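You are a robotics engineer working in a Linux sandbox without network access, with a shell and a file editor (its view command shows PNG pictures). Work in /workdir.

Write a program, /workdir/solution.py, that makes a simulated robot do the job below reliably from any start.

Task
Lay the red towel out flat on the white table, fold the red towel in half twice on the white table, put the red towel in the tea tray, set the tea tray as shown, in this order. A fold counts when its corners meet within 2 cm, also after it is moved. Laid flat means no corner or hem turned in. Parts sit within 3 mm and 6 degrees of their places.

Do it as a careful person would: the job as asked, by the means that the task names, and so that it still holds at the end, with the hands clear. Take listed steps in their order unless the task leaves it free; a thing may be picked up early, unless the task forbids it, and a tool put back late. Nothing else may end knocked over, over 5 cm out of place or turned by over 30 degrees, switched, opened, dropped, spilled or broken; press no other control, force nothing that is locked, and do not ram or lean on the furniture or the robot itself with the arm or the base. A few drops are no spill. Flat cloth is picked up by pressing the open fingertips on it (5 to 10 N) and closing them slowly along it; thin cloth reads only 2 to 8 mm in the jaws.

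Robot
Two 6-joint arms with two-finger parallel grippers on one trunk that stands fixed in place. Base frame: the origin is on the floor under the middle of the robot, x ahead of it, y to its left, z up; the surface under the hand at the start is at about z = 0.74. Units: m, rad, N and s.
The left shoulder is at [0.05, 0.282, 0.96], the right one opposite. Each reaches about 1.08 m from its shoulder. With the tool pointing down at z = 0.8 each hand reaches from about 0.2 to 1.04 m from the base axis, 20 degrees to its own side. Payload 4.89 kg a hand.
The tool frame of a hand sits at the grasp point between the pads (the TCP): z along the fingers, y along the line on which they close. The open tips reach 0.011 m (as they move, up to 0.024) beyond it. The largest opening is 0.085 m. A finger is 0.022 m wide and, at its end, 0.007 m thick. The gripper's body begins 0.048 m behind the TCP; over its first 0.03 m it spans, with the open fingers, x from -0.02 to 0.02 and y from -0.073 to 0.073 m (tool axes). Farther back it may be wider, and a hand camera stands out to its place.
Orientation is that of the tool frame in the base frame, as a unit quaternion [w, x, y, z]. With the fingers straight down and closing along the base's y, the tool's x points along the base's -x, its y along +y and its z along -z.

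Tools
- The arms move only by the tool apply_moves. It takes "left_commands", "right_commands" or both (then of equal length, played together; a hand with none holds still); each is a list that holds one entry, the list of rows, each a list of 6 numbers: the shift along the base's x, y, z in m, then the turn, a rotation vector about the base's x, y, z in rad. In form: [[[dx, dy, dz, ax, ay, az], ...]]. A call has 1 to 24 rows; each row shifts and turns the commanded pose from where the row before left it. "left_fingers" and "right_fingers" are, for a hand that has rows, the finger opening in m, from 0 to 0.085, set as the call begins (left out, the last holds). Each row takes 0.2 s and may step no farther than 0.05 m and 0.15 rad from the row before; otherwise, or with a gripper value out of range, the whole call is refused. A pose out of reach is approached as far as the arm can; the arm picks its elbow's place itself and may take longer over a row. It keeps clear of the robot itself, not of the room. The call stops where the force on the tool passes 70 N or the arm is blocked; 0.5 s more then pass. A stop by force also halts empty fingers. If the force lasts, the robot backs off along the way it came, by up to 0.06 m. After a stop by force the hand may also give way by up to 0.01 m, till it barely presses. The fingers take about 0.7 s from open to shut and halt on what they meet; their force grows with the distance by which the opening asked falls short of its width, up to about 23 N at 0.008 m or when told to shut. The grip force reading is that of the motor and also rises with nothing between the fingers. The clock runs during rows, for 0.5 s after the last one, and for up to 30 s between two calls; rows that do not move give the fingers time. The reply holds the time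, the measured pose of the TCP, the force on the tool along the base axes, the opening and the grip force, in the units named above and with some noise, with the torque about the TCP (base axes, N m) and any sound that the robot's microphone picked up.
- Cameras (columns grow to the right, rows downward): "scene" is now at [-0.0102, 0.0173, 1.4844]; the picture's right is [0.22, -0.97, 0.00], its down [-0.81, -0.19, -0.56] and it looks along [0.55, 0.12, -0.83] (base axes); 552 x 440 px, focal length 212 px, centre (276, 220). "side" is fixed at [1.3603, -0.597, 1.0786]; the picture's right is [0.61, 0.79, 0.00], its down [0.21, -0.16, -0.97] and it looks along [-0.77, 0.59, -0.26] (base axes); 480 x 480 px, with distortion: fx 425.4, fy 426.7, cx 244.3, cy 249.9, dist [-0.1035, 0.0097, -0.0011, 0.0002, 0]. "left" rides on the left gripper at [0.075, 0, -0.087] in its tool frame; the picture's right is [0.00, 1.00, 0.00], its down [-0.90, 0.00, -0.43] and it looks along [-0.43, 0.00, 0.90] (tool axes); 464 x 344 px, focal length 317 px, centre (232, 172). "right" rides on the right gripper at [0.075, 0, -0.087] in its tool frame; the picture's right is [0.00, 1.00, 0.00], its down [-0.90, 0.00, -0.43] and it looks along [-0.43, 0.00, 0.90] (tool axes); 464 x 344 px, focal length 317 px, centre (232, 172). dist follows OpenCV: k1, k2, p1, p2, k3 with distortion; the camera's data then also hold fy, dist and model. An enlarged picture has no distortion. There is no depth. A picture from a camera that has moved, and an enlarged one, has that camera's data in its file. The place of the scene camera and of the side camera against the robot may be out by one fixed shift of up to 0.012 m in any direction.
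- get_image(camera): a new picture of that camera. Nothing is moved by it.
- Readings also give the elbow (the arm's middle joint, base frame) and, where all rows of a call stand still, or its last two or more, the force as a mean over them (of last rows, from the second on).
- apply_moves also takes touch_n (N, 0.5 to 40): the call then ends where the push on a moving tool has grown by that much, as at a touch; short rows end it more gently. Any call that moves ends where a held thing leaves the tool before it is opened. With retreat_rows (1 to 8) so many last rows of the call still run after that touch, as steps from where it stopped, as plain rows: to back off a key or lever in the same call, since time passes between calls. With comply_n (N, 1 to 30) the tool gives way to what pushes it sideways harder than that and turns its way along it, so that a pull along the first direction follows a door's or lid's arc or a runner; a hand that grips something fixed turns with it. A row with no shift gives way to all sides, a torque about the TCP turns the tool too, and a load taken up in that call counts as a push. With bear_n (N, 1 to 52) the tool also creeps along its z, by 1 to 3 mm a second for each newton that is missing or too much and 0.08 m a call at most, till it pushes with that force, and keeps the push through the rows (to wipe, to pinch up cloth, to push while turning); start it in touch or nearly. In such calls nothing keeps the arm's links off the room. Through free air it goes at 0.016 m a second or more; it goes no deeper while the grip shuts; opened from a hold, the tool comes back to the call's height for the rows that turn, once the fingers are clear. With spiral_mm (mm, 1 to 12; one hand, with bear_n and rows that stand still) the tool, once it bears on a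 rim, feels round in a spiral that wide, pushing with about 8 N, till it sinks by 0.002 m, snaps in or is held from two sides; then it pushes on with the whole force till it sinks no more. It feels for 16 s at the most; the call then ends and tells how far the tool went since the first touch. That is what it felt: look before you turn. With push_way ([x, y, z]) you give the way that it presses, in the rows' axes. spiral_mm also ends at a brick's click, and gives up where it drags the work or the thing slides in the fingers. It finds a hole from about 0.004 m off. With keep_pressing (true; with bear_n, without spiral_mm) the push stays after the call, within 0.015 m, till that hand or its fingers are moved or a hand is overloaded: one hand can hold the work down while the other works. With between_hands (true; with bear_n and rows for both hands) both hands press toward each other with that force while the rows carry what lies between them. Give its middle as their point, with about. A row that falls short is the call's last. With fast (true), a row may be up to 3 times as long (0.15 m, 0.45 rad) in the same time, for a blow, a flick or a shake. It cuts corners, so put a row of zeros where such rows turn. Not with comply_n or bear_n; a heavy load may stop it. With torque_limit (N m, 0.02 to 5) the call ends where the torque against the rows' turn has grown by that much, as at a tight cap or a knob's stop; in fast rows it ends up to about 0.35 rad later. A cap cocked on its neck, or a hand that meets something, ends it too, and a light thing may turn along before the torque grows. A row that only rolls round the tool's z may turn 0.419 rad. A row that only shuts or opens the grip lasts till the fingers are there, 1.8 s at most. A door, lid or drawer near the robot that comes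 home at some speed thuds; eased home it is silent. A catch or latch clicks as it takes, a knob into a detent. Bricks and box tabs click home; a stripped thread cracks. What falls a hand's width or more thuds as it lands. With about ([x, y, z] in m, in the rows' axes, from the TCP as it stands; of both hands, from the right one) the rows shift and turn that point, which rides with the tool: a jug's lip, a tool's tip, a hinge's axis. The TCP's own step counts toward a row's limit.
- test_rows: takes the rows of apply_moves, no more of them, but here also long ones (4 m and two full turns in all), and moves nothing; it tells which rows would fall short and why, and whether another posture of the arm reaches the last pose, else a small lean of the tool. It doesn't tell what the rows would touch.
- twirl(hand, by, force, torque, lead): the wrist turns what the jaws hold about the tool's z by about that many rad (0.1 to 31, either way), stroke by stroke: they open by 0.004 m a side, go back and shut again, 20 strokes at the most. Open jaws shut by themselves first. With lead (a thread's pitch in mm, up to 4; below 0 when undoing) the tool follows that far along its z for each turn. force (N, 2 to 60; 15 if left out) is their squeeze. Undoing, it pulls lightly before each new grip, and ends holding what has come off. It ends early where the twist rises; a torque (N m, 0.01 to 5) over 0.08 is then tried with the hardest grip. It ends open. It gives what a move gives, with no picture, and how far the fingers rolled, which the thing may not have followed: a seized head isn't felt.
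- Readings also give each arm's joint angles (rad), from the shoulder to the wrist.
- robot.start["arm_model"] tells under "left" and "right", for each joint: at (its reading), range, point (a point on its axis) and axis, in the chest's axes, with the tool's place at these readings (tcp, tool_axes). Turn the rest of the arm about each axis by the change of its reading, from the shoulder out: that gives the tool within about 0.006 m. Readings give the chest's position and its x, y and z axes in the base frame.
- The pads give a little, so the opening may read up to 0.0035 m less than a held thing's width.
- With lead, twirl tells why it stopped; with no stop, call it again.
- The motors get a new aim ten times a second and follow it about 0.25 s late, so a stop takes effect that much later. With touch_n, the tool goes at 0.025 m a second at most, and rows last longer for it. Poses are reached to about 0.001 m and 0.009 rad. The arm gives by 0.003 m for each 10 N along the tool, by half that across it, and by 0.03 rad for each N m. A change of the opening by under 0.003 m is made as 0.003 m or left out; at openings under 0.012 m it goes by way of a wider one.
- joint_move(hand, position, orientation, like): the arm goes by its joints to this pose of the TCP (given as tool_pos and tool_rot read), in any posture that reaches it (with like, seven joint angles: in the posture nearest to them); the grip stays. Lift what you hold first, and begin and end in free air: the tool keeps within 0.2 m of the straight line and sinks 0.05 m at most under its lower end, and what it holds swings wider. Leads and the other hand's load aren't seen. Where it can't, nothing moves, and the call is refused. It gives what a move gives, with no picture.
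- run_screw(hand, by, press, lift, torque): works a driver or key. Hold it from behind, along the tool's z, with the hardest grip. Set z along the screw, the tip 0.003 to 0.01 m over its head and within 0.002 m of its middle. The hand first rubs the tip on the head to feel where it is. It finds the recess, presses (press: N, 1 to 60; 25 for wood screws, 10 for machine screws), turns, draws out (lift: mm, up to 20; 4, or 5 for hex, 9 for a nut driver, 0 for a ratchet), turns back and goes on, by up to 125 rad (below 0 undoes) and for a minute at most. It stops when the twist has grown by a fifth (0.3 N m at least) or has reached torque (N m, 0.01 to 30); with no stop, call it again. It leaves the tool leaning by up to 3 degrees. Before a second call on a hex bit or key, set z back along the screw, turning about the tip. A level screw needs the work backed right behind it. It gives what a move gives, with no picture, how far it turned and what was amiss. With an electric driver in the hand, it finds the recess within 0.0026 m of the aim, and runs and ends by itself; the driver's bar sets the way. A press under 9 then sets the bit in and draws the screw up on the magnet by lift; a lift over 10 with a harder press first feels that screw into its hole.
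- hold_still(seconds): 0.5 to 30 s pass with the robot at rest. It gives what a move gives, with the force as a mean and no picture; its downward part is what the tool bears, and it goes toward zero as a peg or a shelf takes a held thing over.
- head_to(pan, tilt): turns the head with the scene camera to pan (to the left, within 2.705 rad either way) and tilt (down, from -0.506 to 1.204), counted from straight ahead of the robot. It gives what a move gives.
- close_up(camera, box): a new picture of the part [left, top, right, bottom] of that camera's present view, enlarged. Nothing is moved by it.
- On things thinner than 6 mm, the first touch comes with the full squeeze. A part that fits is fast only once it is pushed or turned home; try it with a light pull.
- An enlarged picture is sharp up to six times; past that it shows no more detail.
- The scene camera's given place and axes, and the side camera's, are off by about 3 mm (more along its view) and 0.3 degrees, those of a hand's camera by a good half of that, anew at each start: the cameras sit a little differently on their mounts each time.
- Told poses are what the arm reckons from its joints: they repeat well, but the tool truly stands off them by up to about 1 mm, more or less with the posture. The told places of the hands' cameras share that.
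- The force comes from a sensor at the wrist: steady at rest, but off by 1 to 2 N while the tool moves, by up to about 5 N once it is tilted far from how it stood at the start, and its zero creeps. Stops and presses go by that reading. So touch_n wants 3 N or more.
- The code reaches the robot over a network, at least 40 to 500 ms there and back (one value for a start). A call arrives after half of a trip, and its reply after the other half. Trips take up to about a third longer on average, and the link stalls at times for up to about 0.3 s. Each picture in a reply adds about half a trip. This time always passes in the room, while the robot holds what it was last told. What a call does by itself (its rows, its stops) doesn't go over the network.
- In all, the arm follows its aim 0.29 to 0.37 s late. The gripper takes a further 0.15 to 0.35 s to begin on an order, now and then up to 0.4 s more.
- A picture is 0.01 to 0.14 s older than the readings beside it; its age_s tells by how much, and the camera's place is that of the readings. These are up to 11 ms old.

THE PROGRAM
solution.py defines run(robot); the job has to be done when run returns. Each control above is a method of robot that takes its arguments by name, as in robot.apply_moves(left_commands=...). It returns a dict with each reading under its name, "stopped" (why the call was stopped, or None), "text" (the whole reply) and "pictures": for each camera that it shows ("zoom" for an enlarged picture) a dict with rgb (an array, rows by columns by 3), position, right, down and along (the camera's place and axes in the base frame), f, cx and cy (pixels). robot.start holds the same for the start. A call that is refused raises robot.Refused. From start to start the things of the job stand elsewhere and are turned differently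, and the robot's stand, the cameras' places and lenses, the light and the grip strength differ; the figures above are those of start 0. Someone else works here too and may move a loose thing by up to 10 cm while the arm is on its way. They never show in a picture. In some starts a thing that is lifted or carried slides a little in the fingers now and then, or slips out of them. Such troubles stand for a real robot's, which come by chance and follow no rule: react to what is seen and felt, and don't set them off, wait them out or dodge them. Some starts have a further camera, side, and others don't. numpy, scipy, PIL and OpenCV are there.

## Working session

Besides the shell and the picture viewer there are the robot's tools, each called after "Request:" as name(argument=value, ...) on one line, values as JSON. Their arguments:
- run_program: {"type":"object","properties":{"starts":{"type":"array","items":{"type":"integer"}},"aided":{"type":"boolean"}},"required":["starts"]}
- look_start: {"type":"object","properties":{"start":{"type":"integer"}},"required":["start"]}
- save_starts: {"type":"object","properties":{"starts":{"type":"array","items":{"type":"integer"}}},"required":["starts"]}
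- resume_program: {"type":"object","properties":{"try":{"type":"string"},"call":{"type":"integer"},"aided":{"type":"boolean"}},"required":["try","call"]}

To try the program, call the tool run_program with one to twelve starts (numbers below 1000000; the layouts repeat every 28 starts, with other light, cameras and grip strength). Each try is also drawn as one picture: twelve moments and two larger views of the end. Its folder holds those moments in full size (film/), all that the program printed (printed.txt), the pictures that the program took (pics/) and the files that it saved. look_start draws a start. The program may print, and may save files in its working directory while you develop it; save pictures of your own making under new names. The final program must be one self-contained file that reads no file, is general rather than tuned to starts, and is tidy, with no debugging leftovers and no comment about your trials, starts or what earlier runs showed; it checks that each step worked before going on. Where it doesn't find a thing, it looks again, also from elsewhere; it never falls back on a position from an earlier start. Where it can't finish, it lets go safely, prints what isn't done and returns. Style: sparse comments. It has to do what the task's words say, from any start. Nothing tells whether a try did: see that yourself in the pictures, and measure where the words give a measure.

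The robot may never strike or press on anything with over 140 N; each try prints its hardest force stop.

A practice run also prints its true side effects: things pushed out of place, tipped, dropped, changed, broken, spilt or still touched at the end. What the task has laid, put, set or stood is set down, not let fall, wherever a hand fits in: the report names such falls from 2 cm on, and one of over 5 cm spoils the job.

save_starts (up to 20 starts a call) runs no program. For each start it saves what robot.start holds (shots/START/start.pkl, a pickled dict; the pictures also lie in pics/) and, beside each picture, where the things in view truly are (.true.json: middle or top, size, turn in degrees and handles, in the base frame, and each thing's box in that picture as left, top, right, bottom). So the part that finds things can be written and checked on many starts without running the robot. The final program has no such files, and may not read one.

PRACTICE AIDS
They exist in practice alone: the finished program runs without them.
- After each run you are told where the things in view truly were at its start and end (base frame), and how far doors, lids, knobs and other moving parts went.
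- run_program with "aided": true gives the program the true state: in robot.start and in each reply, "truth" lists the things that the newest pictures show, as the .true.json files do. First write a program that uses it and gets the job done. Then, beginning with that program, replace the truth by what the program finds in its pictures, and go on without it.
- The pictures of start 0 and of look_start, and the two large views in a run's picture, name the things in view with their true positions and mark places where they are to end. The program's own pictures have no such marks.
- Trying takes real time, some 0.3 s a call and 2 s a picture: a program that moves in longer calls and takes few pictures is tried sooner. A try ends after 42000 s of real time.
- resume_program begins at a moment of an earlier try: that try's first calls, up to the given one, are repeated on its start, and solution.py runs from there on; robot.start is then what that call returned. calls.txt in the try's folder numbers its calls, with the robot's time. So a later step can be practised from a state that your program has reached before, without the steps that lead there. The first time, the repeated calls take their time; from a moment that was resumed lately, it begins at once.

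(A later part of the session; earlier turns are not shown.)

```bash
cd /workdir && cat src/a_base.py src/b_arms.py src/c_outline.py
```

```text
"""Lay the red towel flat, fold it twice, put it in the tea tray and set the tray."""
from collections import namedtuple
from contextlib import suppress
from itertools import permutations

import cv2
import numpy as np
from scipy import ndimage, signal
from scipy.spatial.transform import Rotation

HANDS = ("left", "right")
SIDE = {"left": 1, "right": -1}
TABLE_Z = 0.74
CLOTH_Z = TABLE_Z + 0.002
OPEN = 0.085
TIP = 0.024  # shut fingertips beyond the TCP
DOWN = np.diag([-1.0, 1.0, -1.0])
X, Y = np.eye(2)


class Trouble(Exception):
    """A step did not work."""


def turn(x=0.0, y=0.0, z=0.0):
    return Rotation.from_rotvec([x, y, z]).as_matrix()


def unit(v):
    return np.asarray(v, float) / max(np.linalg.norm(v), 1e-9)


def heading(angle):
    return np.array([np.cos(angle), np.sin(angle)])


def bearing(v):
    return float(np.arctan2(v[1], v[0]))


def left_of(v):
    return np.array([-v[1], v[0]])


def wrap(angle):
    return (angle + np.pi) % (2 * np.pi) - np.pi


def dist(a, b):
    return float(np.linalg.norm(np.subtract(a, b)))


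def disc(radius):
    r = int(round(radius))
    return (np.hypot(*np.mgrid[-r:r + 1, -r:r + 1]) <= r + 0.3).astype(np.uint8)


class View:
    """A hand-camera picture with its geometry."""

    def __init__(self, picture, opening=OPEN):
        self.rgb = self.balanced(np.asarray(picture["rgb"], np.float32))
        self.origin = np.asarray(picture["position"], float)
        self.axes = np.array([picture["right"], picture["down"], picture["along"]], float)
        self.f = picture["f"]
        self.centre = np.array([picture["cx"], picture["cy"]]) - 0.5
        rows, cols = np.indices(self.rgb.shape[:2])
        below, beside = (rows - self.centre[1]) / self.f, abs(cols - self.centre[0]) / self.f
        above_fingers = below < 0.05 + 8 * opening ** 2
        self.clear = (above_fingers | (beside < 4 * opening - 0.025)).astype(np.float32)

    @staticmethod
    def balanced(rgb):
        """The picture with the colour cast of the table taken out."""
        px = rgb.reshape(-1, 3)
        px = px[(px.max(1) > 90) & (px.max(1) < 252)]
        tint = 1 - px.min(1) / px.max(1)
        grey = px[tint < np.clip(np.percentile(tint, 10) + 0.07, 0.22, 0.36)] if len(px) else px
        if len(grey) < 500:
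            return rgb
        cast = np.median(grey / grey.mean(1, keepdims=True), axis=0)
        clipped = np.clip((rgb.min(2, keepdims=True) - 235) / 20, 0, 1)
        return (rgb / (cast + (1 - cast) * clipped)).astype(np.float32)

    def project(self, points):
        d = (np.asarray(points, float) - self.origin) @ self.axes.T
        return self.centre + self.f * d[..., :2] / np.maximum(d[..., 2:], 1e-3)

    def sample(self, image, points):
        uv = self.project(points).astype(np.float32)
        flat = uv.reshape(-1, uv.shape[-2], 2)
        got = cv2.remap(image, flat[..., 0], flat[..., 1], cv2.INTER_LINEAR)
        return got.reshape(uv.shape[:-1] + image.shape[2:])

    def sees(self, points):
        return self.sample(self.clear, points) > 0.99


class Grid:
    """Square cells on a level plane; rows run along x and columns along y."""

    def __init__(self, low, high, step):
        self.low, self.step = np.asarray(low, float), step
        self.x = np.arange(low[0], high[0], step)
        self.y = np.arange(low[1], high[1], step)

    def points(self, z):
        x, y = np.meshgrid(self.x, self.y, indexing="ij")
        return np.stack([x, y, np.full_like(x, z)], -1)

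    def place(self, cells):
        return self.low + self.step * np.asarray(cells, float)

    def at(self, image, xy):
        cells = np.moveaxis((np.asarray(xy) - self.low) / self.step, -1, 0)
        return ndimage.map_coordinates(image.astype(np.float32), cells, order=1)


# ---------------------------------------------------------------- arms

def pose(xy, z, yaw=0.0, lean=(0.0, 0.0)):
    """Place of the shut fingertips, the way the camera faces, and the way the fingertips lean."""
    return np.array([xy[0], xy[1], z, yaw, lean[0], lean[1]], float)


def shifted(p, xy=(0.0, 0.0), z=0.0):
    return p + pose(xy, z)


def rotation(p):
    return turn(x=p[5], y=-p[4]) @ turn(z=p[3]) @ DOWN


def tcp(p):
    return p[:3] - TIP * rotation(p)[:, 2]


def arm_span(hand, p):
    """How far the arm's two long links stretch for a pose, and their bearing."""
    along = rotation(p)[:, 2]
    wrist = tcp(p) - 0.242 * along - [0.06, 0.42 * SIDE[hand], 0.96]
    pan = bearing(wrist) + SIDE[hand] * np.arcsin(min(1, 0.134 / np.linalg.norm(wrist[:2])))
    joint = wrist - 0.1 * unit(np.cross(along, [-np.sin(pan), np.cos(pan), 0]))
    return np.hypot(joint[:2] @ heading(pan), joint[2]), pan


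def in_reach(hand, p):
    return arm_span(hand, p)[0] < 0.803


def can_roll(hand, p):
    return abs(arm_span(hand, p)[1] - p[3]) < 2.9


def eased(hand, p, away=None):
    """The pose, leaned outward as far as the arm needs to reach it."""
    if away is None:
        away = unit([p[0], max(0.0, p[1] - 0.42 * SIDE[hand])])
    options = [p + pose((0, 0), 0, lean=more * away) for more in np.arange(0, max(1.3 - p[4], 0.01), 0.03)]
    return next((q for q in options if in_reach(hand, q)),
                min(options, key=lambda q: arm_span(hand, q)[0]))


def viewpoint(hand, at, height, yaw=0.0, least=-0.25):
    """A pose whose camera, at a height over the table, looks as steeply down on a place as reach allows."""
    for lean in np.arange(least, 0.8, 0.05):
        back = height * np.tan(0.25 + lean) - 0.111 * np.sin(lean) - 0.075 * np.cos(lean)
        p = pose(at - back * heading(yaw), TABLE_Z + height - 0.111 * np.cos(lean) + 0.075 * np.sin(lean),
                 yaw, lean * heading(yaw))
        if in_reach(hand, p):
            break
    return p


class Arms:
    def __init__(self, robot):
        self.robot = robot
        self.now = dict(robot.start)

    def call(self, tool, **args):
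        try:
            reply = getattr(self.robot, tool)(**args)
        except self.robot.Refused as refusal:
            raise Trouble(f"{tool} was refused: {refusal}") from refusal
        self.now.update(reply)
        return reply

    def width(self, hand):
        return self.now[hand + "_grip_width"]

    def force(self, hand):
        return np.array(self.now[hand + "_contact_force"])

    def pose(self, hand):
        w, x, y, z = self.now[hand + "_tool_rot"]
        axes = Rotation.from_quat([x, y, z, w]).as_matrix()
        tips = np.array(self.now[hand + "_tool_pos"]) + TIP * axes[:, 2]
        lean = unit(axes[:2, 2]) * np.arctan2(np.linalg.norm(axes[:2, 2]), -axes[2, 2])
        yaw = bearing((turn(x=lean[1], y=-lean[0]).T @ axes @ DOWN)[:, 0])
        joints = self.now[hand + "_joint angles"]
        rolled = SIDE[hand] * (joints[-1] - joints[0])
        return pose(tips, tips[2], rolled + wrap(yaw - rolled), lean)

    def look(self, hand):
        return View(self.call("get_image", camera=hand)["pictures"][hand], self.width(hand))

    def rows(self, paths, speed):
        """Rows that take the hands through their poses in step, and the poses at which they end."""
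        trails = {hand: [self.pose(hand)] for hand in paths}
        for k in range(max(len(path) for path in paths.values())):
            legs = {hand: (trails[hand][-1], eased(hand, path[min(k, len(path) - 1)]))
                    for hand, path in paths.items()}
            count = 1
            for a, b in legs.values():
                way, swing = dist(a[:3], b[:3]), dist(a[3:], b[3:])
                count = max(count, way / (0.2 * speed), (way + TIP * swing) / 0.049, swing / 0.135)
            for hand, (a, b) in legs.items():
                trails[hand] += list(np.linspace(a, b, int(np.ceil(count)) + 1)[1:])
        rows = {}
        for hand, trail in trails.items():
            turns = Rotation.from_matrix([rotation(p) for p in trail])
            steps = np.diff([tcp(p) for p in trail], axis=0)
            rows[hand] = np.hstack([steps, (turns[1:] * turns[:-1].inv()).as_rotvec()]).tolist()
        return rows, {hand: trail[-1] for hand, trail in trails.items()}

    def play(self, rows, fingers=None, **options):
        """Run rows; tells why they were stopped, if they were."""
        for first in range(0, max(map(len, rows.values())), 24):
            args = {hand + "_commands": [part[first:first + 24]] for hand, part in rows.items()}
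            if fingers is not None:
                args.update({hand + "_fingers": float(fingers) for hand in rows})
            reply = self.call("apply_moves", **args, **options)
            if reply["stopped"] or "out of reach" in reply["text"]:
                break
        return reply["stopped"]

    def move(self, paths, speed=0.25, fingers=None, rest=0):
        paths = {hand: np.atleast_2d(path) for hand, path in paths.items()}
        for _ in range(2):
            rows, ends = self.rows(paths, speed)
            stopped = self.play({hand: part + [[0.0] * 6] * rest for hand, part in rows.items()}, fingers)
            if not (stopped and "in row 1 " in stopped and "left the tool" in stopped):
                break
        if stopped:
            raise Trouble(stopped)
        for hand, end in ends.items():
            if dist(self.pose(hand)[:3], end[:3]) > 0.025:
                raise Trouble(f"the {hand} hand fell short")

    def feel(self, hand, goal, newtons, speed=0.05):
        """Creep toward a pose; tells whether something resisted on the way."""
        rows, _ = self.rows({hand: [goal]}, speed)
        stopped = self.play(rows, touch_n=newtons)
        if stopped and "left the tool" in stopped:
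            raise Trouble(stopped)
        return bool(stopped)

    def grip(self, hands, opening, rows=4, **options):
        self.play({hand: [[0.0] * 6] * rows for hand in hands}, opening, **options)

    def shift(self, hands, xy=(0.0, 0.0), z=0.0, **options):
        self.move({hand: shifted(self.pose(hand), xy, z) for hand in hands}, **options)

    def travel(self, goals, height, **options):
        """Go to poses by way of a safe height."""
        paths = {}
        for hand, goal in goals.items():
            here = self.pose(hand)
            paths[hand] = [shifted(p, z=max(0.0, height - p[2])) for p in (here, goal)] + [goal]
        self.move(paths, **options)


# ---------------------------------------------------------------- seeing the towel

LONG, SHORT = 0.455, 0.312
TOP = Grid((0.2, -0.5), (1.3, 0.5), 0.001)
# side: 1 or -1 as the long hem runs to the right or to the left of the way inward, 0 where that is not known
Corner = namedtuple("Corner", "at inward angle side", defaults=[0])


def redness(view):
    r, g, b = np.moveaxis(cv2.GaussianBlur(view.rgb, (0, 0), 0.6), 2, 0)
    return (r - g - 1.5 * abs(g - b)) / (r + 25) * (r > 45)


def closed(mask):
    return cv2.morphologyEx(mask.astype(np.uint8), cv2.MORPH_CLOSE, disc(8)) > 0


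def largest(mask):
    labels, count = ndimage.label(mask)
    if not count:
        return mask
    return ndimage.binary_fill_holes(labels == np.bincount(labels[mask]).argmax())


def sides(frame):
    return np.linalg.norm(frame - np.roll(frame, -1, 0), axis=1)


def bisector(frame, k):
    """The way into a frame from one of its corners."""
    return unit(unit(frame[k - 1] - frame[k]) + unit(frame[(k + 1) % 4] - frame[k]))


def hem_way(corner, side):
    return heading(bearing(corner.inward) - side * np.pi / 4)


class Shape:
    """A patch of the table's grid."""

    def __init__(self, mask, name):
        self.mask = largest(mask)
        self.area = self.mask.sum() * TOP.step ** 2
        if self.area < 0.003:
            raise Trouble(f"the {name} is not in sight")
        contours, _ = cv2.findContours(self.mask.astype(np.uint8), cv2.RETR_EXTERNAL,
                                       cv2.CHAIN_APPROX_NONE)
        self.cells = contours[0][:, 0, ::-1]
        self.rim = TOP.place(self.cells)
        self.middle = TOP.place(np.argwhere(self.mask).mean(0))

    def frame(self):
        """The corners of the straight-sided figure that fits the rim, from near right anticlockwise."""
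        box = cv2.boxPoints(cv2.minAreaRect(self.rim.astype(np.float32))).astype(float)
        box = np.array(sorted(box, key=lambda p: bearing(p - box.mean(0))))
        lines = []
        for a, b in zip(box, np.roll(box, -1, 0)):
            way = unit(b - a)
            along, off = (self.rim - a) @ way / dist(a, b), (self.rim - a) @ left_of(way)
            side = self.rim[(abs(along - 0.5) < 0.42) & (off < 0.035)]
            if len(side) < 20:
                return box
            line = cv2.fitLine(side.astype(np.float32) * 500, cv2.DIST_HUBER, 0, 0.01, 0.001).ravel()
            lines.append((left_of(line[:2]), left_of(line[:2]) @ line[2:] / 500))
        return np.array([np.linalg.solve([m, n], [p, q])
                         for (m, p), (n, q) in zip(lines[-1:] + lines, lines)], float)

    def dents(self, frame, skip=0.0):
        """For each corner of the frame, how far the cloth falls short of the frame's sides around it."""
        gap = cv2.distanceTransform((~self.mask).astype(np.uint8), cv2.DIST_L2, 5) * TOP.step
        return np.array([max(TOP.at(gap, np.linspace(at + skip * unit(to - at), (at + to) / 2, 80)).max()
                             for to in (frame[k - 1], frame[k - 3])) for k, at in enumerate(frame)])


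class Outline(Shape):
    """The towel's shape on the table, each cell taken from the nearest view that sees it."""

    def __init__(self, views, z=CLOTH_Z):
        self.views = list(views)
        points = TOP.points(z)
        self.red = np.zeros(points.shape[:2], np.float32)
        hems = np.zeros_like(self.red)
        nearest = np.full(self.red.shape, np.inf)
        for view in self.views:
            image = np.maximum(redness(view), 0)
            thin = cv2.morphologyEx(image, cv2.MORPH_TOPHAT, disc(3))
            away = np.linalg.norm(points - view.origin, axis=2)
            used = view.sees(points) & (away < nearest)
            self.red[used], hems[used] = view.sample(image, points)[used], view.sample(thin, points)[used]
            nearest[used] = away[used]
        self.seen = np.isfinite(nearest)
        solid = largest(closed(cv2.morphologyEx((self.red > 0.24).astype(np.uint8), cv2.MORPH_OPEN, disc(2))))
        near = cv2.dilate(solid.astype(np.uint8), disc(12)) > 0
        # The outer stripes are as white as the table; only a thin red hem bounds them.
        super().__init__(closed(near & ((self.red > 0.24) | (hems > 0.045))), "towel")

    def corners(self, radius=35, widest=2.3):
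        """Points of the rim with little cloth around them."""
        kernel = disc(radius).astype(np.float32)
        share = cv2.filter2D(self.mask.astype(np.float32), -1, kernel / kernel.sum())
        angles = 2 * np.pi * share[tuple(self.cells.T)]
        offsets = np.argwhere(kernel) - radius
        found = []
        for k in np.argsort(angles):
            if angles[k] > widest:
                break
            if all(dist(self.rim[k], other.at) > 0.04 for other in found):
                around = tuple(np.clip(self.cells[k] + offsets, 0, np.array(self.mask.shape) - 1).T)
                if self.seen[around].mean() > 0.8:
                    found.append(Corner(self.rim[k], unit(offsets[self.mask[around]].mean(0)), angles[k]))
        return found

    def contrast(self, points, way):
        """How strongly the colour changes around points, going the given way."""
        inner = cv2.erode(self.mask.astype(np.uint8), disc(4))
        slope = sum(part * ndimage.gaussian_filter(self.red, 1.5, order=order)
                    for part, order in zip(way, ((1, 0), (0, 1))))
        return TOP.at(cv2.blur((inner * slope) ** 2, (41, 41)), points)

    def along_stripes(self, points, way):
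        """The share of points where the stripes run the given way."""
        ahead, aside = self.contrast(points, way), self.contrast(points, left_of(way))
        return float(np.mean((aside > 3.5 * ahead) & (TOP.at(self.mask, points) > 0.5)))

    def with_side(self, corner):
        """The corner with its long hem, along which the stripes run."""
        spot = [corner.at + 0.035 * corner.inward]
        return corner._replace(side=min((1, -1), key=lambda side: self.contrast(spot, hem_way(corner, side))[0]))
```

```bash
cd /workdir && cat src/d_towel.py
```

```text
# ---------------------------------------------------------------- handling the towel

Pinch = namedtuple("Pinch", "opening inset")
SHALLOW = Pinch(0.042, 0.037)
DEEP = Pinch(0.04, 0.066)  # since a sharply bent tip keeps its crease
TRAILING = SHORT - 0.04  # cloth that hangs from a held hem
NEAR, FAR = 0.68, 0.99  # the free stretch of the table along x, from the tea set to the end of reach
ROUNDS, PATIENCE = 40, 10  # in all, and of turning the towel over before it is opened out anew
STRAIGHT, BRUSHED = 0.008, 0.013  # most that a flat hem strays from its line, and a tip that was brushed out
PARKED = pose((0.6, 0.27), 1.09)
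HOIST = TABLE_Z + 0.79  # from this height the towel hangs with room for a level hand under it
HELD, PINCHED = 0.0008, 0.0018  # least opening with cloth in the jaws, and with a fold of it
# Height of the hand and its distance from the free end, as shares of the trailing length.
DRAPE = [(1.07, 0.0), (1.0, 0.0), (0.9, 0.2), (0.7, 0.48), (0.5, 0.69), (0.3, 0.85), (0.15, 0.93), (0.0, 1.0)]


def drape(end, way, length, drag):
    """Poses that lower hanging cloth so that its free end is trailed and never pushed."""
    return [shifted(end, -way * (length * (1 - out) + drag * up), length * up) for up, out in DRAPE]


def level(hand, xy, z, roll=0.0, inward=0.3):
    """A pose that points ahead with its pads upright and its camera below, or rolled from there."""
    yaw = -inward * SIDE[hand]
    return pose(xy, z, yaw - SIDE[hand] * roll, 1.4 * heading(yaw))


def lowest_tip(views, at):
    """The lowest point of the body that is red in all the views, of a towel that hangs over a place."""
    grid = Grid(at - 0.15, at + 0.15, 0.003)
    points = np.array([grid.points(z) for z in np.arange(HOIST - 0.58, HOIST - 0.2, grid.step)])
    masks = [cv2.dilate(closed(redness(view) > 0.16).astype(np.float32), disc(2)) for view in views]
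    body = points[largest(np.all([view.sample(mask, points) > 0.5 for view, mask in zip(views, masks)], 0))]
    if len(body) < 500:
        raise Trouble("the hanging towel is not in sight")
    rays = body - views[1].origin
    rise = rays[:, 2] / np.linalg.norm(rays, axis=1)
    return body[rise < rise.min() + 0.015].mean(0)


def within_left_reach(corner):
    return dist(corner.at + 0.035 * corner.inward, (0.06, 0.42)) < 1.0


def table_edge(view):
    """The y of the table's right edge."""
    grid = Grid((0.66, -0.5), (0.95, 0.0), 0.002)
    points = grid.points(TABLE_Z)
    rgb = view.sample(view.rgb, points)
    white = (rgb.max(2) - rgb.min(2) < 0.12 * rgb.max(2)) & (rgb.min(2) > 60) & view.sees(points)
    white = ndimage.binary_opening(white, np.ones((5, 3)))
    rows = white.any(1)
    if rows.mean() < 0.3:
        raise Trouble("the table is not in sight")
    return float(np.percentile(grid.y[white[rows].argmax(1)], 25))


class Towel:
    def __init__(self, arms):
        self.arms = arms
        self.edge = None  # y of the table's right edge
        self.mid = None  # y of the middle of the spread towel
        self.shunned = []  # places where the towel could not be lifted

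    def park_left(self):
        if dist(self.arms.pose("left")[:3], PARKED[:3]) > 0.02:
            self.arms.travel({"left": PARKED}, 0.9, fingers=OPEN)

    def is_free(self, at):
        """Whether a hand can come down there without meeting the tea set or missing the table."""
        return NEAR - 0.015 - 0.06 * (at[1] < self.edge + 0.3) < at[0] < 1.1 and 0 < at[1] - self.edge < 0.54

    def survey(self):
        """The towel's outline, with further looks from elsewhere while it is not on the free stretch."""
        views = []
        for x, aside, lean in ((0.65, 0.0, 0.2), (0.4, -0.08, -0.15), (0.8, 0.12, 0.2)):
            y = aside + (-0.06 if self.mid is None else self.mid)
            self.arms.travel({"left": PARKED, "right": pose((x, y), 1.14, lean=(lean, 0))},
                             0.95, fingers=OPEN, rest=1)
            views.append(self.arms.look("right"))
            try:
                if self.mid is None:
                    self.edge = table_edge(views[-1])
                    self.mid = self.edge + LONG / 2 + 0.022
                shape = Outline(views)
            except Trouble as trouble:
                print("Looking again:", trouble)
                continue
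            if shape.area > 0.07 * LONG * SHORT and (len(views) > 1 or shape.middle[0] > NEAR + 0.04):
                return shape
        raise Trouble("the towel is not in sight")

    def inspect(self, shape):
        """A sharper outline, each hand looking down on its own side."""
        spots = {}
        for hand in HANDS:
            y = self.mid + SIDE[hand] * 0.165
            spots[hand] = pose((min(shape.middle[0] - 0.02, 0.82), y), 1.02, -SIDE[hand] * np.pi / 2,
                               (0.2, SIDE[hand] * 0.1))
        self.arms.travel(spots, 0.9, fingers=OPEN, rest=1)
        return Outline(shape.views + [self.arms.look(hand) for hand in HANDS])

    def touch_pose(self, hand, at, facing):
        """A pose with both fingertips level on the cloth, closing across the way it faces."""
        # The left wrist has to lean away from the leaflet that stands beside the table's free stretch.
        least = min(0.4, 3.5 * (at[1] - self.mid - 0.155) + 1.8 * max(0.0, at[0] - 0.9)) if hand == "left" else -1.0
        liked = np.array([0.0, max(0.0, least + 0.1)])
        options = []
        for swerve in (0, -0.2, 0.2, -0.45, 0.45, -0.8, 0.8):
            for flip in (0, -np.pi, np.pi, -2 * np.pi, 2 * np.pi):
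                yaw = bearing(facing) + swerve + flip
                for lean in np.arange(-0.5, 0.51, 0.05):
                    p = pose(at, CLOTH_Z, yaw, lean * heading(yaw))
                    if p[5] > least:
                        options.append((dist(p[4:], liked) + 1.5 * abs(swerve) + 0.4 * abs(np.sin(flip / 2)), p))
        options = [p for _, p in sorted(options, key=lambda option: option[0]) if can_roll(hand, p)]
        if not options or not self.is_free(at):
            raise Trouble("there is no room for the hand at a corner")
        return next((p for p in options if in_reach(hand, p)), eased(hand, options[0]))

    def pinch(self, spots, opening, newtons):
        """Pinch up the cloth at each spot; tells which hands hold some."""
        arms = self.arms
        short_by = 0.013 * (opening / OPEN) ** 2
        arms.move({hand: [shifted(p, z=0.04), shifted(p, z=0.003 - short_by)]
                   for hand, p in spots.items()}, speed=0.12, fingers=opening)
        arms.grip(spots, opening, 4, bear_n=newtons)
        arms.grip(spots, 0.0, 4, bear_n=newtons)
        arms.play({hand: [[0, 0, 0.012, 0, 0, 0]] * 2 for hand in spots})
        return [hand for hand in spots if arms.width(hand) > PINCHED]

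    def take(self, corners, shape, pinch=SHALLOW):
        """Take a corner in each of the given hands."""
        corners = dict(corners)
        opening, inset = pinch

        def spots():
            return {hand: self.touch_pose(hand, c.at + inset * heading(bearing(c.inward) + 0.22 * c.side),
                                          hem_way(c, c.side)) for hand, c in corners.items()}

        for _ in range(3):
            self.arms.travel({hand: shifted(p, z=0.12) for hand, p in spots().items()},
                             0.88, fingers=OPEN, rest=1)
            for hand, expected in corners.items():
                close = Outline(shape.views + [self.arms.look(hand)])
                near = [c._replace(side=expected.side) for c in close.corners(widest=3.0)
                        if dist(c.at, expected.at) < 0.05]
                if not near:
                    raise Trouble("a corner is not where it was")
                corners[hand] = min(near, key=lambda c: c.angle + 20 * dist(c.at, expected.at))
            for hand in self.pinch(spots(), opening, 8):
                del corners[hand]
            if not corners:
                return
            self.arms.grip(corners, opening, 2)
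            opening, inset = opening + 0.006, inset + 0.004
        raise Trouble("a corner could not be pinched")

    def holding(self, hands):
        if any(self.arms.width(hand) < HELD for hand in hands):
            raise Trouble("the towel slipped out of the fingers")

    def carry(self, paths, speed=0.15, **options):
        self.arms.move(paths, speed, **options)
        self.holding(paths)

    def stretch(self, x, z, yaws, most):
        """Lift the towel in both hands and draw it taut; tells the gap between the hands."""
        arms = self.arms
        gap = min(dist(arms.pose("left")[:3], arms.pose("right")[:3]), most) - 0.015
        left = self.mid + 0.2
        self.carry({"left": pose((x, left), z, yaws["left"], (0, 0.15)),
                    "right": pose((x, left - gap), z, yaws["right"])}, rest=2)
        taut = arms.feel("right", shifted(arms.pose("right"), (gap - most) * Y), 3.0)
        self.holding(HANDS)
        return dist(*(arms.pose(hand)[:2] for hand in HANDS)) - 0.006 * taut

    def trail(self, end, z, leans, way, drag, most=LONG - 0.03):
        """Draw the held hem taut and trail the towel onto the table, the hem's middle ending at a place."""
        yaws = {hand: -SIDE[hand] * np.pi / 2 for hand in HANDS}
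        gap = self.stretch(np.clip(end[0] - way * (TRAILING + drag), NEAR + 0.06, 0.88), CLOTH_Z + SHORT + 0.01,
                           yaws, most)
        paths = {hand: drape(pose(end + SIDE[hand] * gap / 2 * Y, z, yaws[hand], lean), way * X, TRAILING, drag)
                 for hand, lean in zip(HANDS, leans)}
        self.carry({hand: path[0] for hand, path in paths.items()}, rest=3)
        self.carry(paths, 0.13)

    def lay_away(self, corners, shape, **options):
        """Take a hem and carry it away, so that the opposite hem lands near and straight."""
        self.take(corners, shape)
        self.trail((FAR, self.mid + 0.012), CLOTH_Z + 0.008, ((0.5, 0.4), (0.35, 0)), 1,
                   FAR - NEAR + 0.015 - TRAILING, **options)
        self.arms.grip(HANDS, 0.03, 3)
        self.arms.shift(HANDS, 0.02 * X, 0.07)

    def lay_toward(self, corners, shape):
        """Take the straight near hem, trail the towel out beyond it and wipe the pinches flat."""
        arms, opening = self.arms, SHALLOW.opening
        pull, back = opening / 2 + 0.015, 0.016
        self.take(corners, shape)
        self.trail((NEAR + 0.03 + pull - back, self.mid), CLOTH_Z + 0.017, ((0, 0.25), (0, 0)), -1, 0.08)
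        arms.shift(HANDS, back * X, -0.014, speed=0.05)
        for part in (0.0, 0.6, 1.0):
            arms.grip(HANDS, part * opening, 3, bear_n=6)
        arms.play({hand: [[-pull / 4, 0.001 * SIDE[hand], 0, 0, 0, 0]] * 4 for hand in HANDS}, bear_n=4)
        arms.shift(HANDS, z=0.07)

    def left_view(self):
        self.arms.travel({"left": pose((0.77, self.mid + 0.14), 1.07, -np.pi / 2, (0.1, 0.08))},
                         0.9, fingers=OPEN, rest=1)
        return Outline([self.arms.look("left")])

    def best_hem(self, shape, corners, liked, least=0.45):
        """Two corners with a long hem lying on top between them; of two hems the near (1) or the far (-1)."""
        best, best_rank = None, -np.inf
        for left, right in permutations(corners, 2):
            length, way = dist(left.at, right.at), unit(left.at - right.at)
            if not 0.34 < length < LONG + 0.03 or way[1] < 0.5 or not within_left_reach(left):
                continue
            line = np.linspace(right.at, left.at, 21)[3:-2]
            for side in (1, -1):
                inward = -side * left_of(way)
                bare = np.mean(TOP.at(shape.mask, line - 0.04 * inward) < 0.5)
                score = min(shape.along_stripes(line + 0.035 * inward, way), bare + 0.45)
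                score -= sum(0.25 * max(0.0, c.angle - 1.7) for c in (left, right)) + 1.5 * max(0, 0.43 - length)
                if score > least and score + 0.25 * side * liked > best_rank:
                    best_rank = score + 0.25 * side * liked
                    best = {"left": left._replace(side=side), "right": right._replace(side=-side)}
        return best

    def free_corners(self, shape, widest=2.6):
        return [c for c in shape.corners(widest=widest) if self.is_free(c.at + 0.035 * c.inward)]

    def grab_anywhere(self, shape):
        arms = self.arms
        depth = cv2.distanceTransform(shape.mask.astype(np.uint8), cv2.DIST_L2, 5)
        depth *= (TOP.y > self.edge + 0.02) & ((TOP.y < self.edge + 0.25) | (TOP.x[:, None] > NEAR))
        if not depth.any():
            raise Trouble("the towel is out of reach")
        spot = eased("right", pose(TOP.place(np.unravel_index(depth.argmax(), depth.shape)), CLOTH_Z))
        arms.travel({"right": shifted(spot, z=0.1)}, 0.9, fingers=0.05)
        arms.feel("right", shifted(spot, z=-0.01), 6)
        for opening in (0.05, 0.0):
            arms.grip(["right"], opening, 4, bear_n=8)

    def lift(self, shape):
        """Lift the towel in the right hand, by the part that juts out most."""
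        tips = [c for c in self.free_corners(shape, 3.0) if self.is_free(c.at + DEEP.inset * c.inward)]
        self.park_left()
        if tips:
            first = min(tips, key=lambda c: c.angle - 6 * dist(c.at, shape.middle)
                        + 12 * max(0, c.at[0] - 0.95, c.at[1] - 0.15, self.mid - 0.23 - c.at[1])
                        + 3 * sum(dist(c.at, at) < 0.07 for at in self.shunned))
            self.shunned.append(first.at)
            self.take({"right": shape.with_side(first)}, shape, DEEP)
            self.shunned.clear()
        else:
            self.grab_anywhere(shape)
        self.carry({"right": shifted(self.arms.pose("right"), z=0.4)}, 0.22)

    def take_lowest(self, holder, taker):
        """Take the hanging towel's lowest tip by its faces; tells how far it hung below the other hand."""
        arms = self.arms
        at = np.array([0.8, self.mid - 0.02 + 0.06 * SIDE[holder]])
        for inward in (0.3, -0.2, 0.7):
            self.carry({holder: level(holder, at, HOIST, 2.5, inward)}, 0.22)
            views = []
            for yaw, sight in -SIDE[taker] * np.array([(0.5, 0.8), (0.25, 0.2), (0.0, -0.45)]):
                arms.move({taker: pose(at - 0.26 * heading(sight), HOIST - 0.4, yaw, 1.2 * heading(yaw))},
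                          fingers=OPEN, rest=2)
                views.append(arms.look(taker))
            tip = lowest_tip(views, at)
            jaws = level(taker, tip, max(tip[2] + 0.006, HOIST - 0.54))
            way = unit(jaws[4:])
            arms.move({taker: [shifted(jaws, -0.12 * way, -0.015), shifted(jaws, 0.018 * way, -0.015),
                               shifted(jaws, 0.018 * way)]}, 0.15, rest=1)
            arms.grip([taker], 0.0, 5)
            self.holding([holder])
            if arms.width(taker) > HELD:
                return HOIST - tip[2]
        raise Trouble("the hanging tip could not be taken")

    def hand_over(self, holder, taker):
        """Bring the lower hand up past the upper one, which then lets go."""
        at = {hand: np.array([0.8, self.mid - 0.06 + 0.11 * SIDE[hand]]) for hand in HANDS}
        aside = level(holder, at[holder], HOIST - 0.22, 2.5)
        self.carry({holder: aside, taker: [level(taker, at[taker], HOIST - 0.22, 1.6),
                                           level(taker, at[taker], HOIST - 0.08, 2.5)]}, 0.2)
        self.arms.grip([holder], OPEN, 4)
        self.arms.move({holder: shifted(aside, -0.2 * X)})

    def take_diagonal(self):
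        """Pass the hanging towel from hand to hand till they hold opposite corners."""
        for k, (holder, taker) in enumerate(3 * [HANDS[::-1], HANDS]):
            if self.take_lowest(holder, taker) > LONG + 0.015 and k:
                return
            self.hand_over(holder, taker)
        raise Trouble("the towel does not hang by a corner")

    def lay_diagonal(self, way):
        """Draw two opposite corners apart and lay them down, the two loose ones trailing."""
        yaws = {hand: -SIDE[hand] * np.pi / 2 for hand in HANDS}
        self.carry({hand: level(hand, (0.8, self.mid - 0.09 + 0.24 * SIDE[hand]), HOIST - 0.3, np.pi / 2, 0.2)
                    for hand in HANDS}, rest=1)
        gap = self.stretch(0.82 - 0.06 * way, CLOTH_Z + 0.3, yaws, np.hypot(LONG, SHORT) - 0.02)
        end = np.array([0.85 + 0.11 * way, self.mid + 0.185])
        ends = {"left": pose(end, CLOTH_Z + 0.01, yaws["left"], (0.5, 0.4) if way > 0 else (0, 0.2)),
                "right": pose(end - gap * Y, CLOTH_Z + 0.02, yaws["right"])}
        self.carry({hand: drape(p, way * X, 0.24, 0.035) for hand, p in ends.items()})
        self.arms.grip(["left"], 0.05, 3)
        return end

    def open_out(self, shape):
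        """From a heap: lay it down by two opposite corners, which bares a long hem, and lay it out by that hem."""
        self.lift(shape)
        for way, least in ((-1, 0.2), (1, 0.2), (-1, -0.3)):
            self.take_diagonal()
            laid = self.lay_diagonal(way)
            shape = self.left_view()
            in_hand = Corner(self.arms.pose("right")[:2] - 0.015 * Y, Y, 0.0)
            loose = [c for c in self.free_corners(shape) if dist(c.at, in_hand.at) > 0.34 and dist(c.at, laid) > 0.1]
            hem = self.best_hem(shape, loose + [in_hand], -1, least)
            if hem:
                return self.lay_away({"left": hem["left"]}, shape, most=LONG)
        raise Trouble("no hem lies bare")

    def is_flat(self, shape, slack=BRUSHED):
        frame = shape.frame()
        lack = np.tile([SHORT, LONG], 2) - sides(frame)
        return lack[0::2].max() < 0.011 and lack[1::2].max() < 0.015 and shape.dents(frame).max() < slack

    def near_hem_is_straight(self, shape):
        frame = shape.frame()
        return shape.dents(frame)[[0, 3]].max() < BRUSHED and sides(frame)[3] > LONG - 0.018

    def hooked(self, shape):
        """The corners where just the tip is turned in."""
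        frame = shape.frame()
        return [k for k in range(4) if STRAIGHT <= shape.dents(frame)[k] < 0.026
                and shape.dents(frame, 0.045)[k] < STRAIGHT and self.is_free(frame[k] + 0.04 * bisector(frame, k))]

    def brush(self, shape, k):
        """Hold the towel down with one hand and sweep the other's fingertips out over a corner."""
        arms, frame = self.arms, shape.frame()
        holder, wiper = HANDS if k < 2 else HANDS[::-1]
        inward, inset = bisector(frame, k), 2 * shape.dents(frame)[k] + 0.024
        end = eased(wiper, pose(frame[k], CLOTH_Z + 0.006, -SIDE[wiper] * np.pi / 2,
                                (0.5 * (k == 2), 0.4 * (wiper == "left"))))
        spots = {holder: pose(frame[k] + 0.33 * unit(frame.mean(0) - frame[k] + 0.2 * inward),
                              CLOTH_Z + 0.006, -SIDE[holder] * np.pi / 2),
                 wiper: shifted(end, inset * inward)}
        arms.travel({hand: shifted(p, z=0.03) for hand, p in spots.items()}, 0.86, fingers=0.0)
        arms.move(spots, 0.08)
        arms.grip(HANDS, 0.0, 6, bear_n=5)
        arms.play({wiper: [[0, 0, 0.0045, 0, 0, 0]] + [[*(-inward * inset / 8), 0, 0, 0, 0]] * 8})
        arms.shift(HANDS, z=0.07)

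    def let_go(self):
        """Bring whatever cloth is held down to the table and open the hands."""
        arms = self.arms
        hands = [hand for hand in HANDS if HELD < arms.width(hand) < 0.016]
        if not hands:
            return
        for hand in set(HANDS) - set(hands):
            arms.travel({hand: pose((0.6, 0.27 * SIDE[hand]), 1.09)}, 0.95, fingers=OPEN)
        gap = min(dist(*(arms.pose(hand)[:2] for hand in HANDS)), 0.4) if len(hands) == 2 else 0.0
        paths = {}
        for hand in hands:
            here = arms.pose(hand)
            end = pose((NEAR + 0.06, self.mid + SIDE[hand] * gap / 2), CLOTH_Z + 0.015, here[3],
                       (0, 0.25 * (hand == "left")))
            paths[hand] = [shifted(here, z=max(0.03, 1.0 - here[2]))] + drape(end, -X, 0.2, 0.0)
        arms.move(paths, 0.18)
        arms.grip(hands, 0.05, 3)

    def lay_flat(self):
        """Turn the towel over by its near hem till that hem lands straight, then lay it out by that hem."""
        patience, laid, hooks, before = PATIENCE, None, [], 1.0
        for _ in range(ROUNDS):
            try:
                self.let_go()
                shape = self.survey()
                covered = shape.area / (LONG * SHORT)
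                if covered > 0.75:
                    shape = self.inspect(shape)
                    if laid == "toward" and self.is_flat(shape, BRUSHED if hooks else STRAIGHT):
                        return shape
                hooks = self.hooked(shape) if laid == "toward" and covered > 0.75 and not hooks else []
                for k in hooks:
                    self.brush(shape, k)
                if hooks:
                    continue
                hopeful = patience > 0 and covered > min(0.66, before + 0.08)
                hem = hopeful and self.best_hem(shape, self.free_corners(shape), 1)
                patience, before = (patience - 1, covered) if hem else (PATIENCE, 0.0)
                ready = laid == "away" and covered > 0.75 and self.near_hem_is_straight(shape)
                laid = "toward" if hem and ready and hem["left"].side > 0 else "away"
                if not hem:
                    self.open_out(shape)
                elif laid == "toward":
                    self.lay_toward(hem, shape)
                else:
                    self.lay_away(hem, shape)
            except Trouble as trouble:
                print("Trying again:", trouble)
                patience, laid = patience - 2, None
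        raise Trouble("the towel does not lie flat")
```

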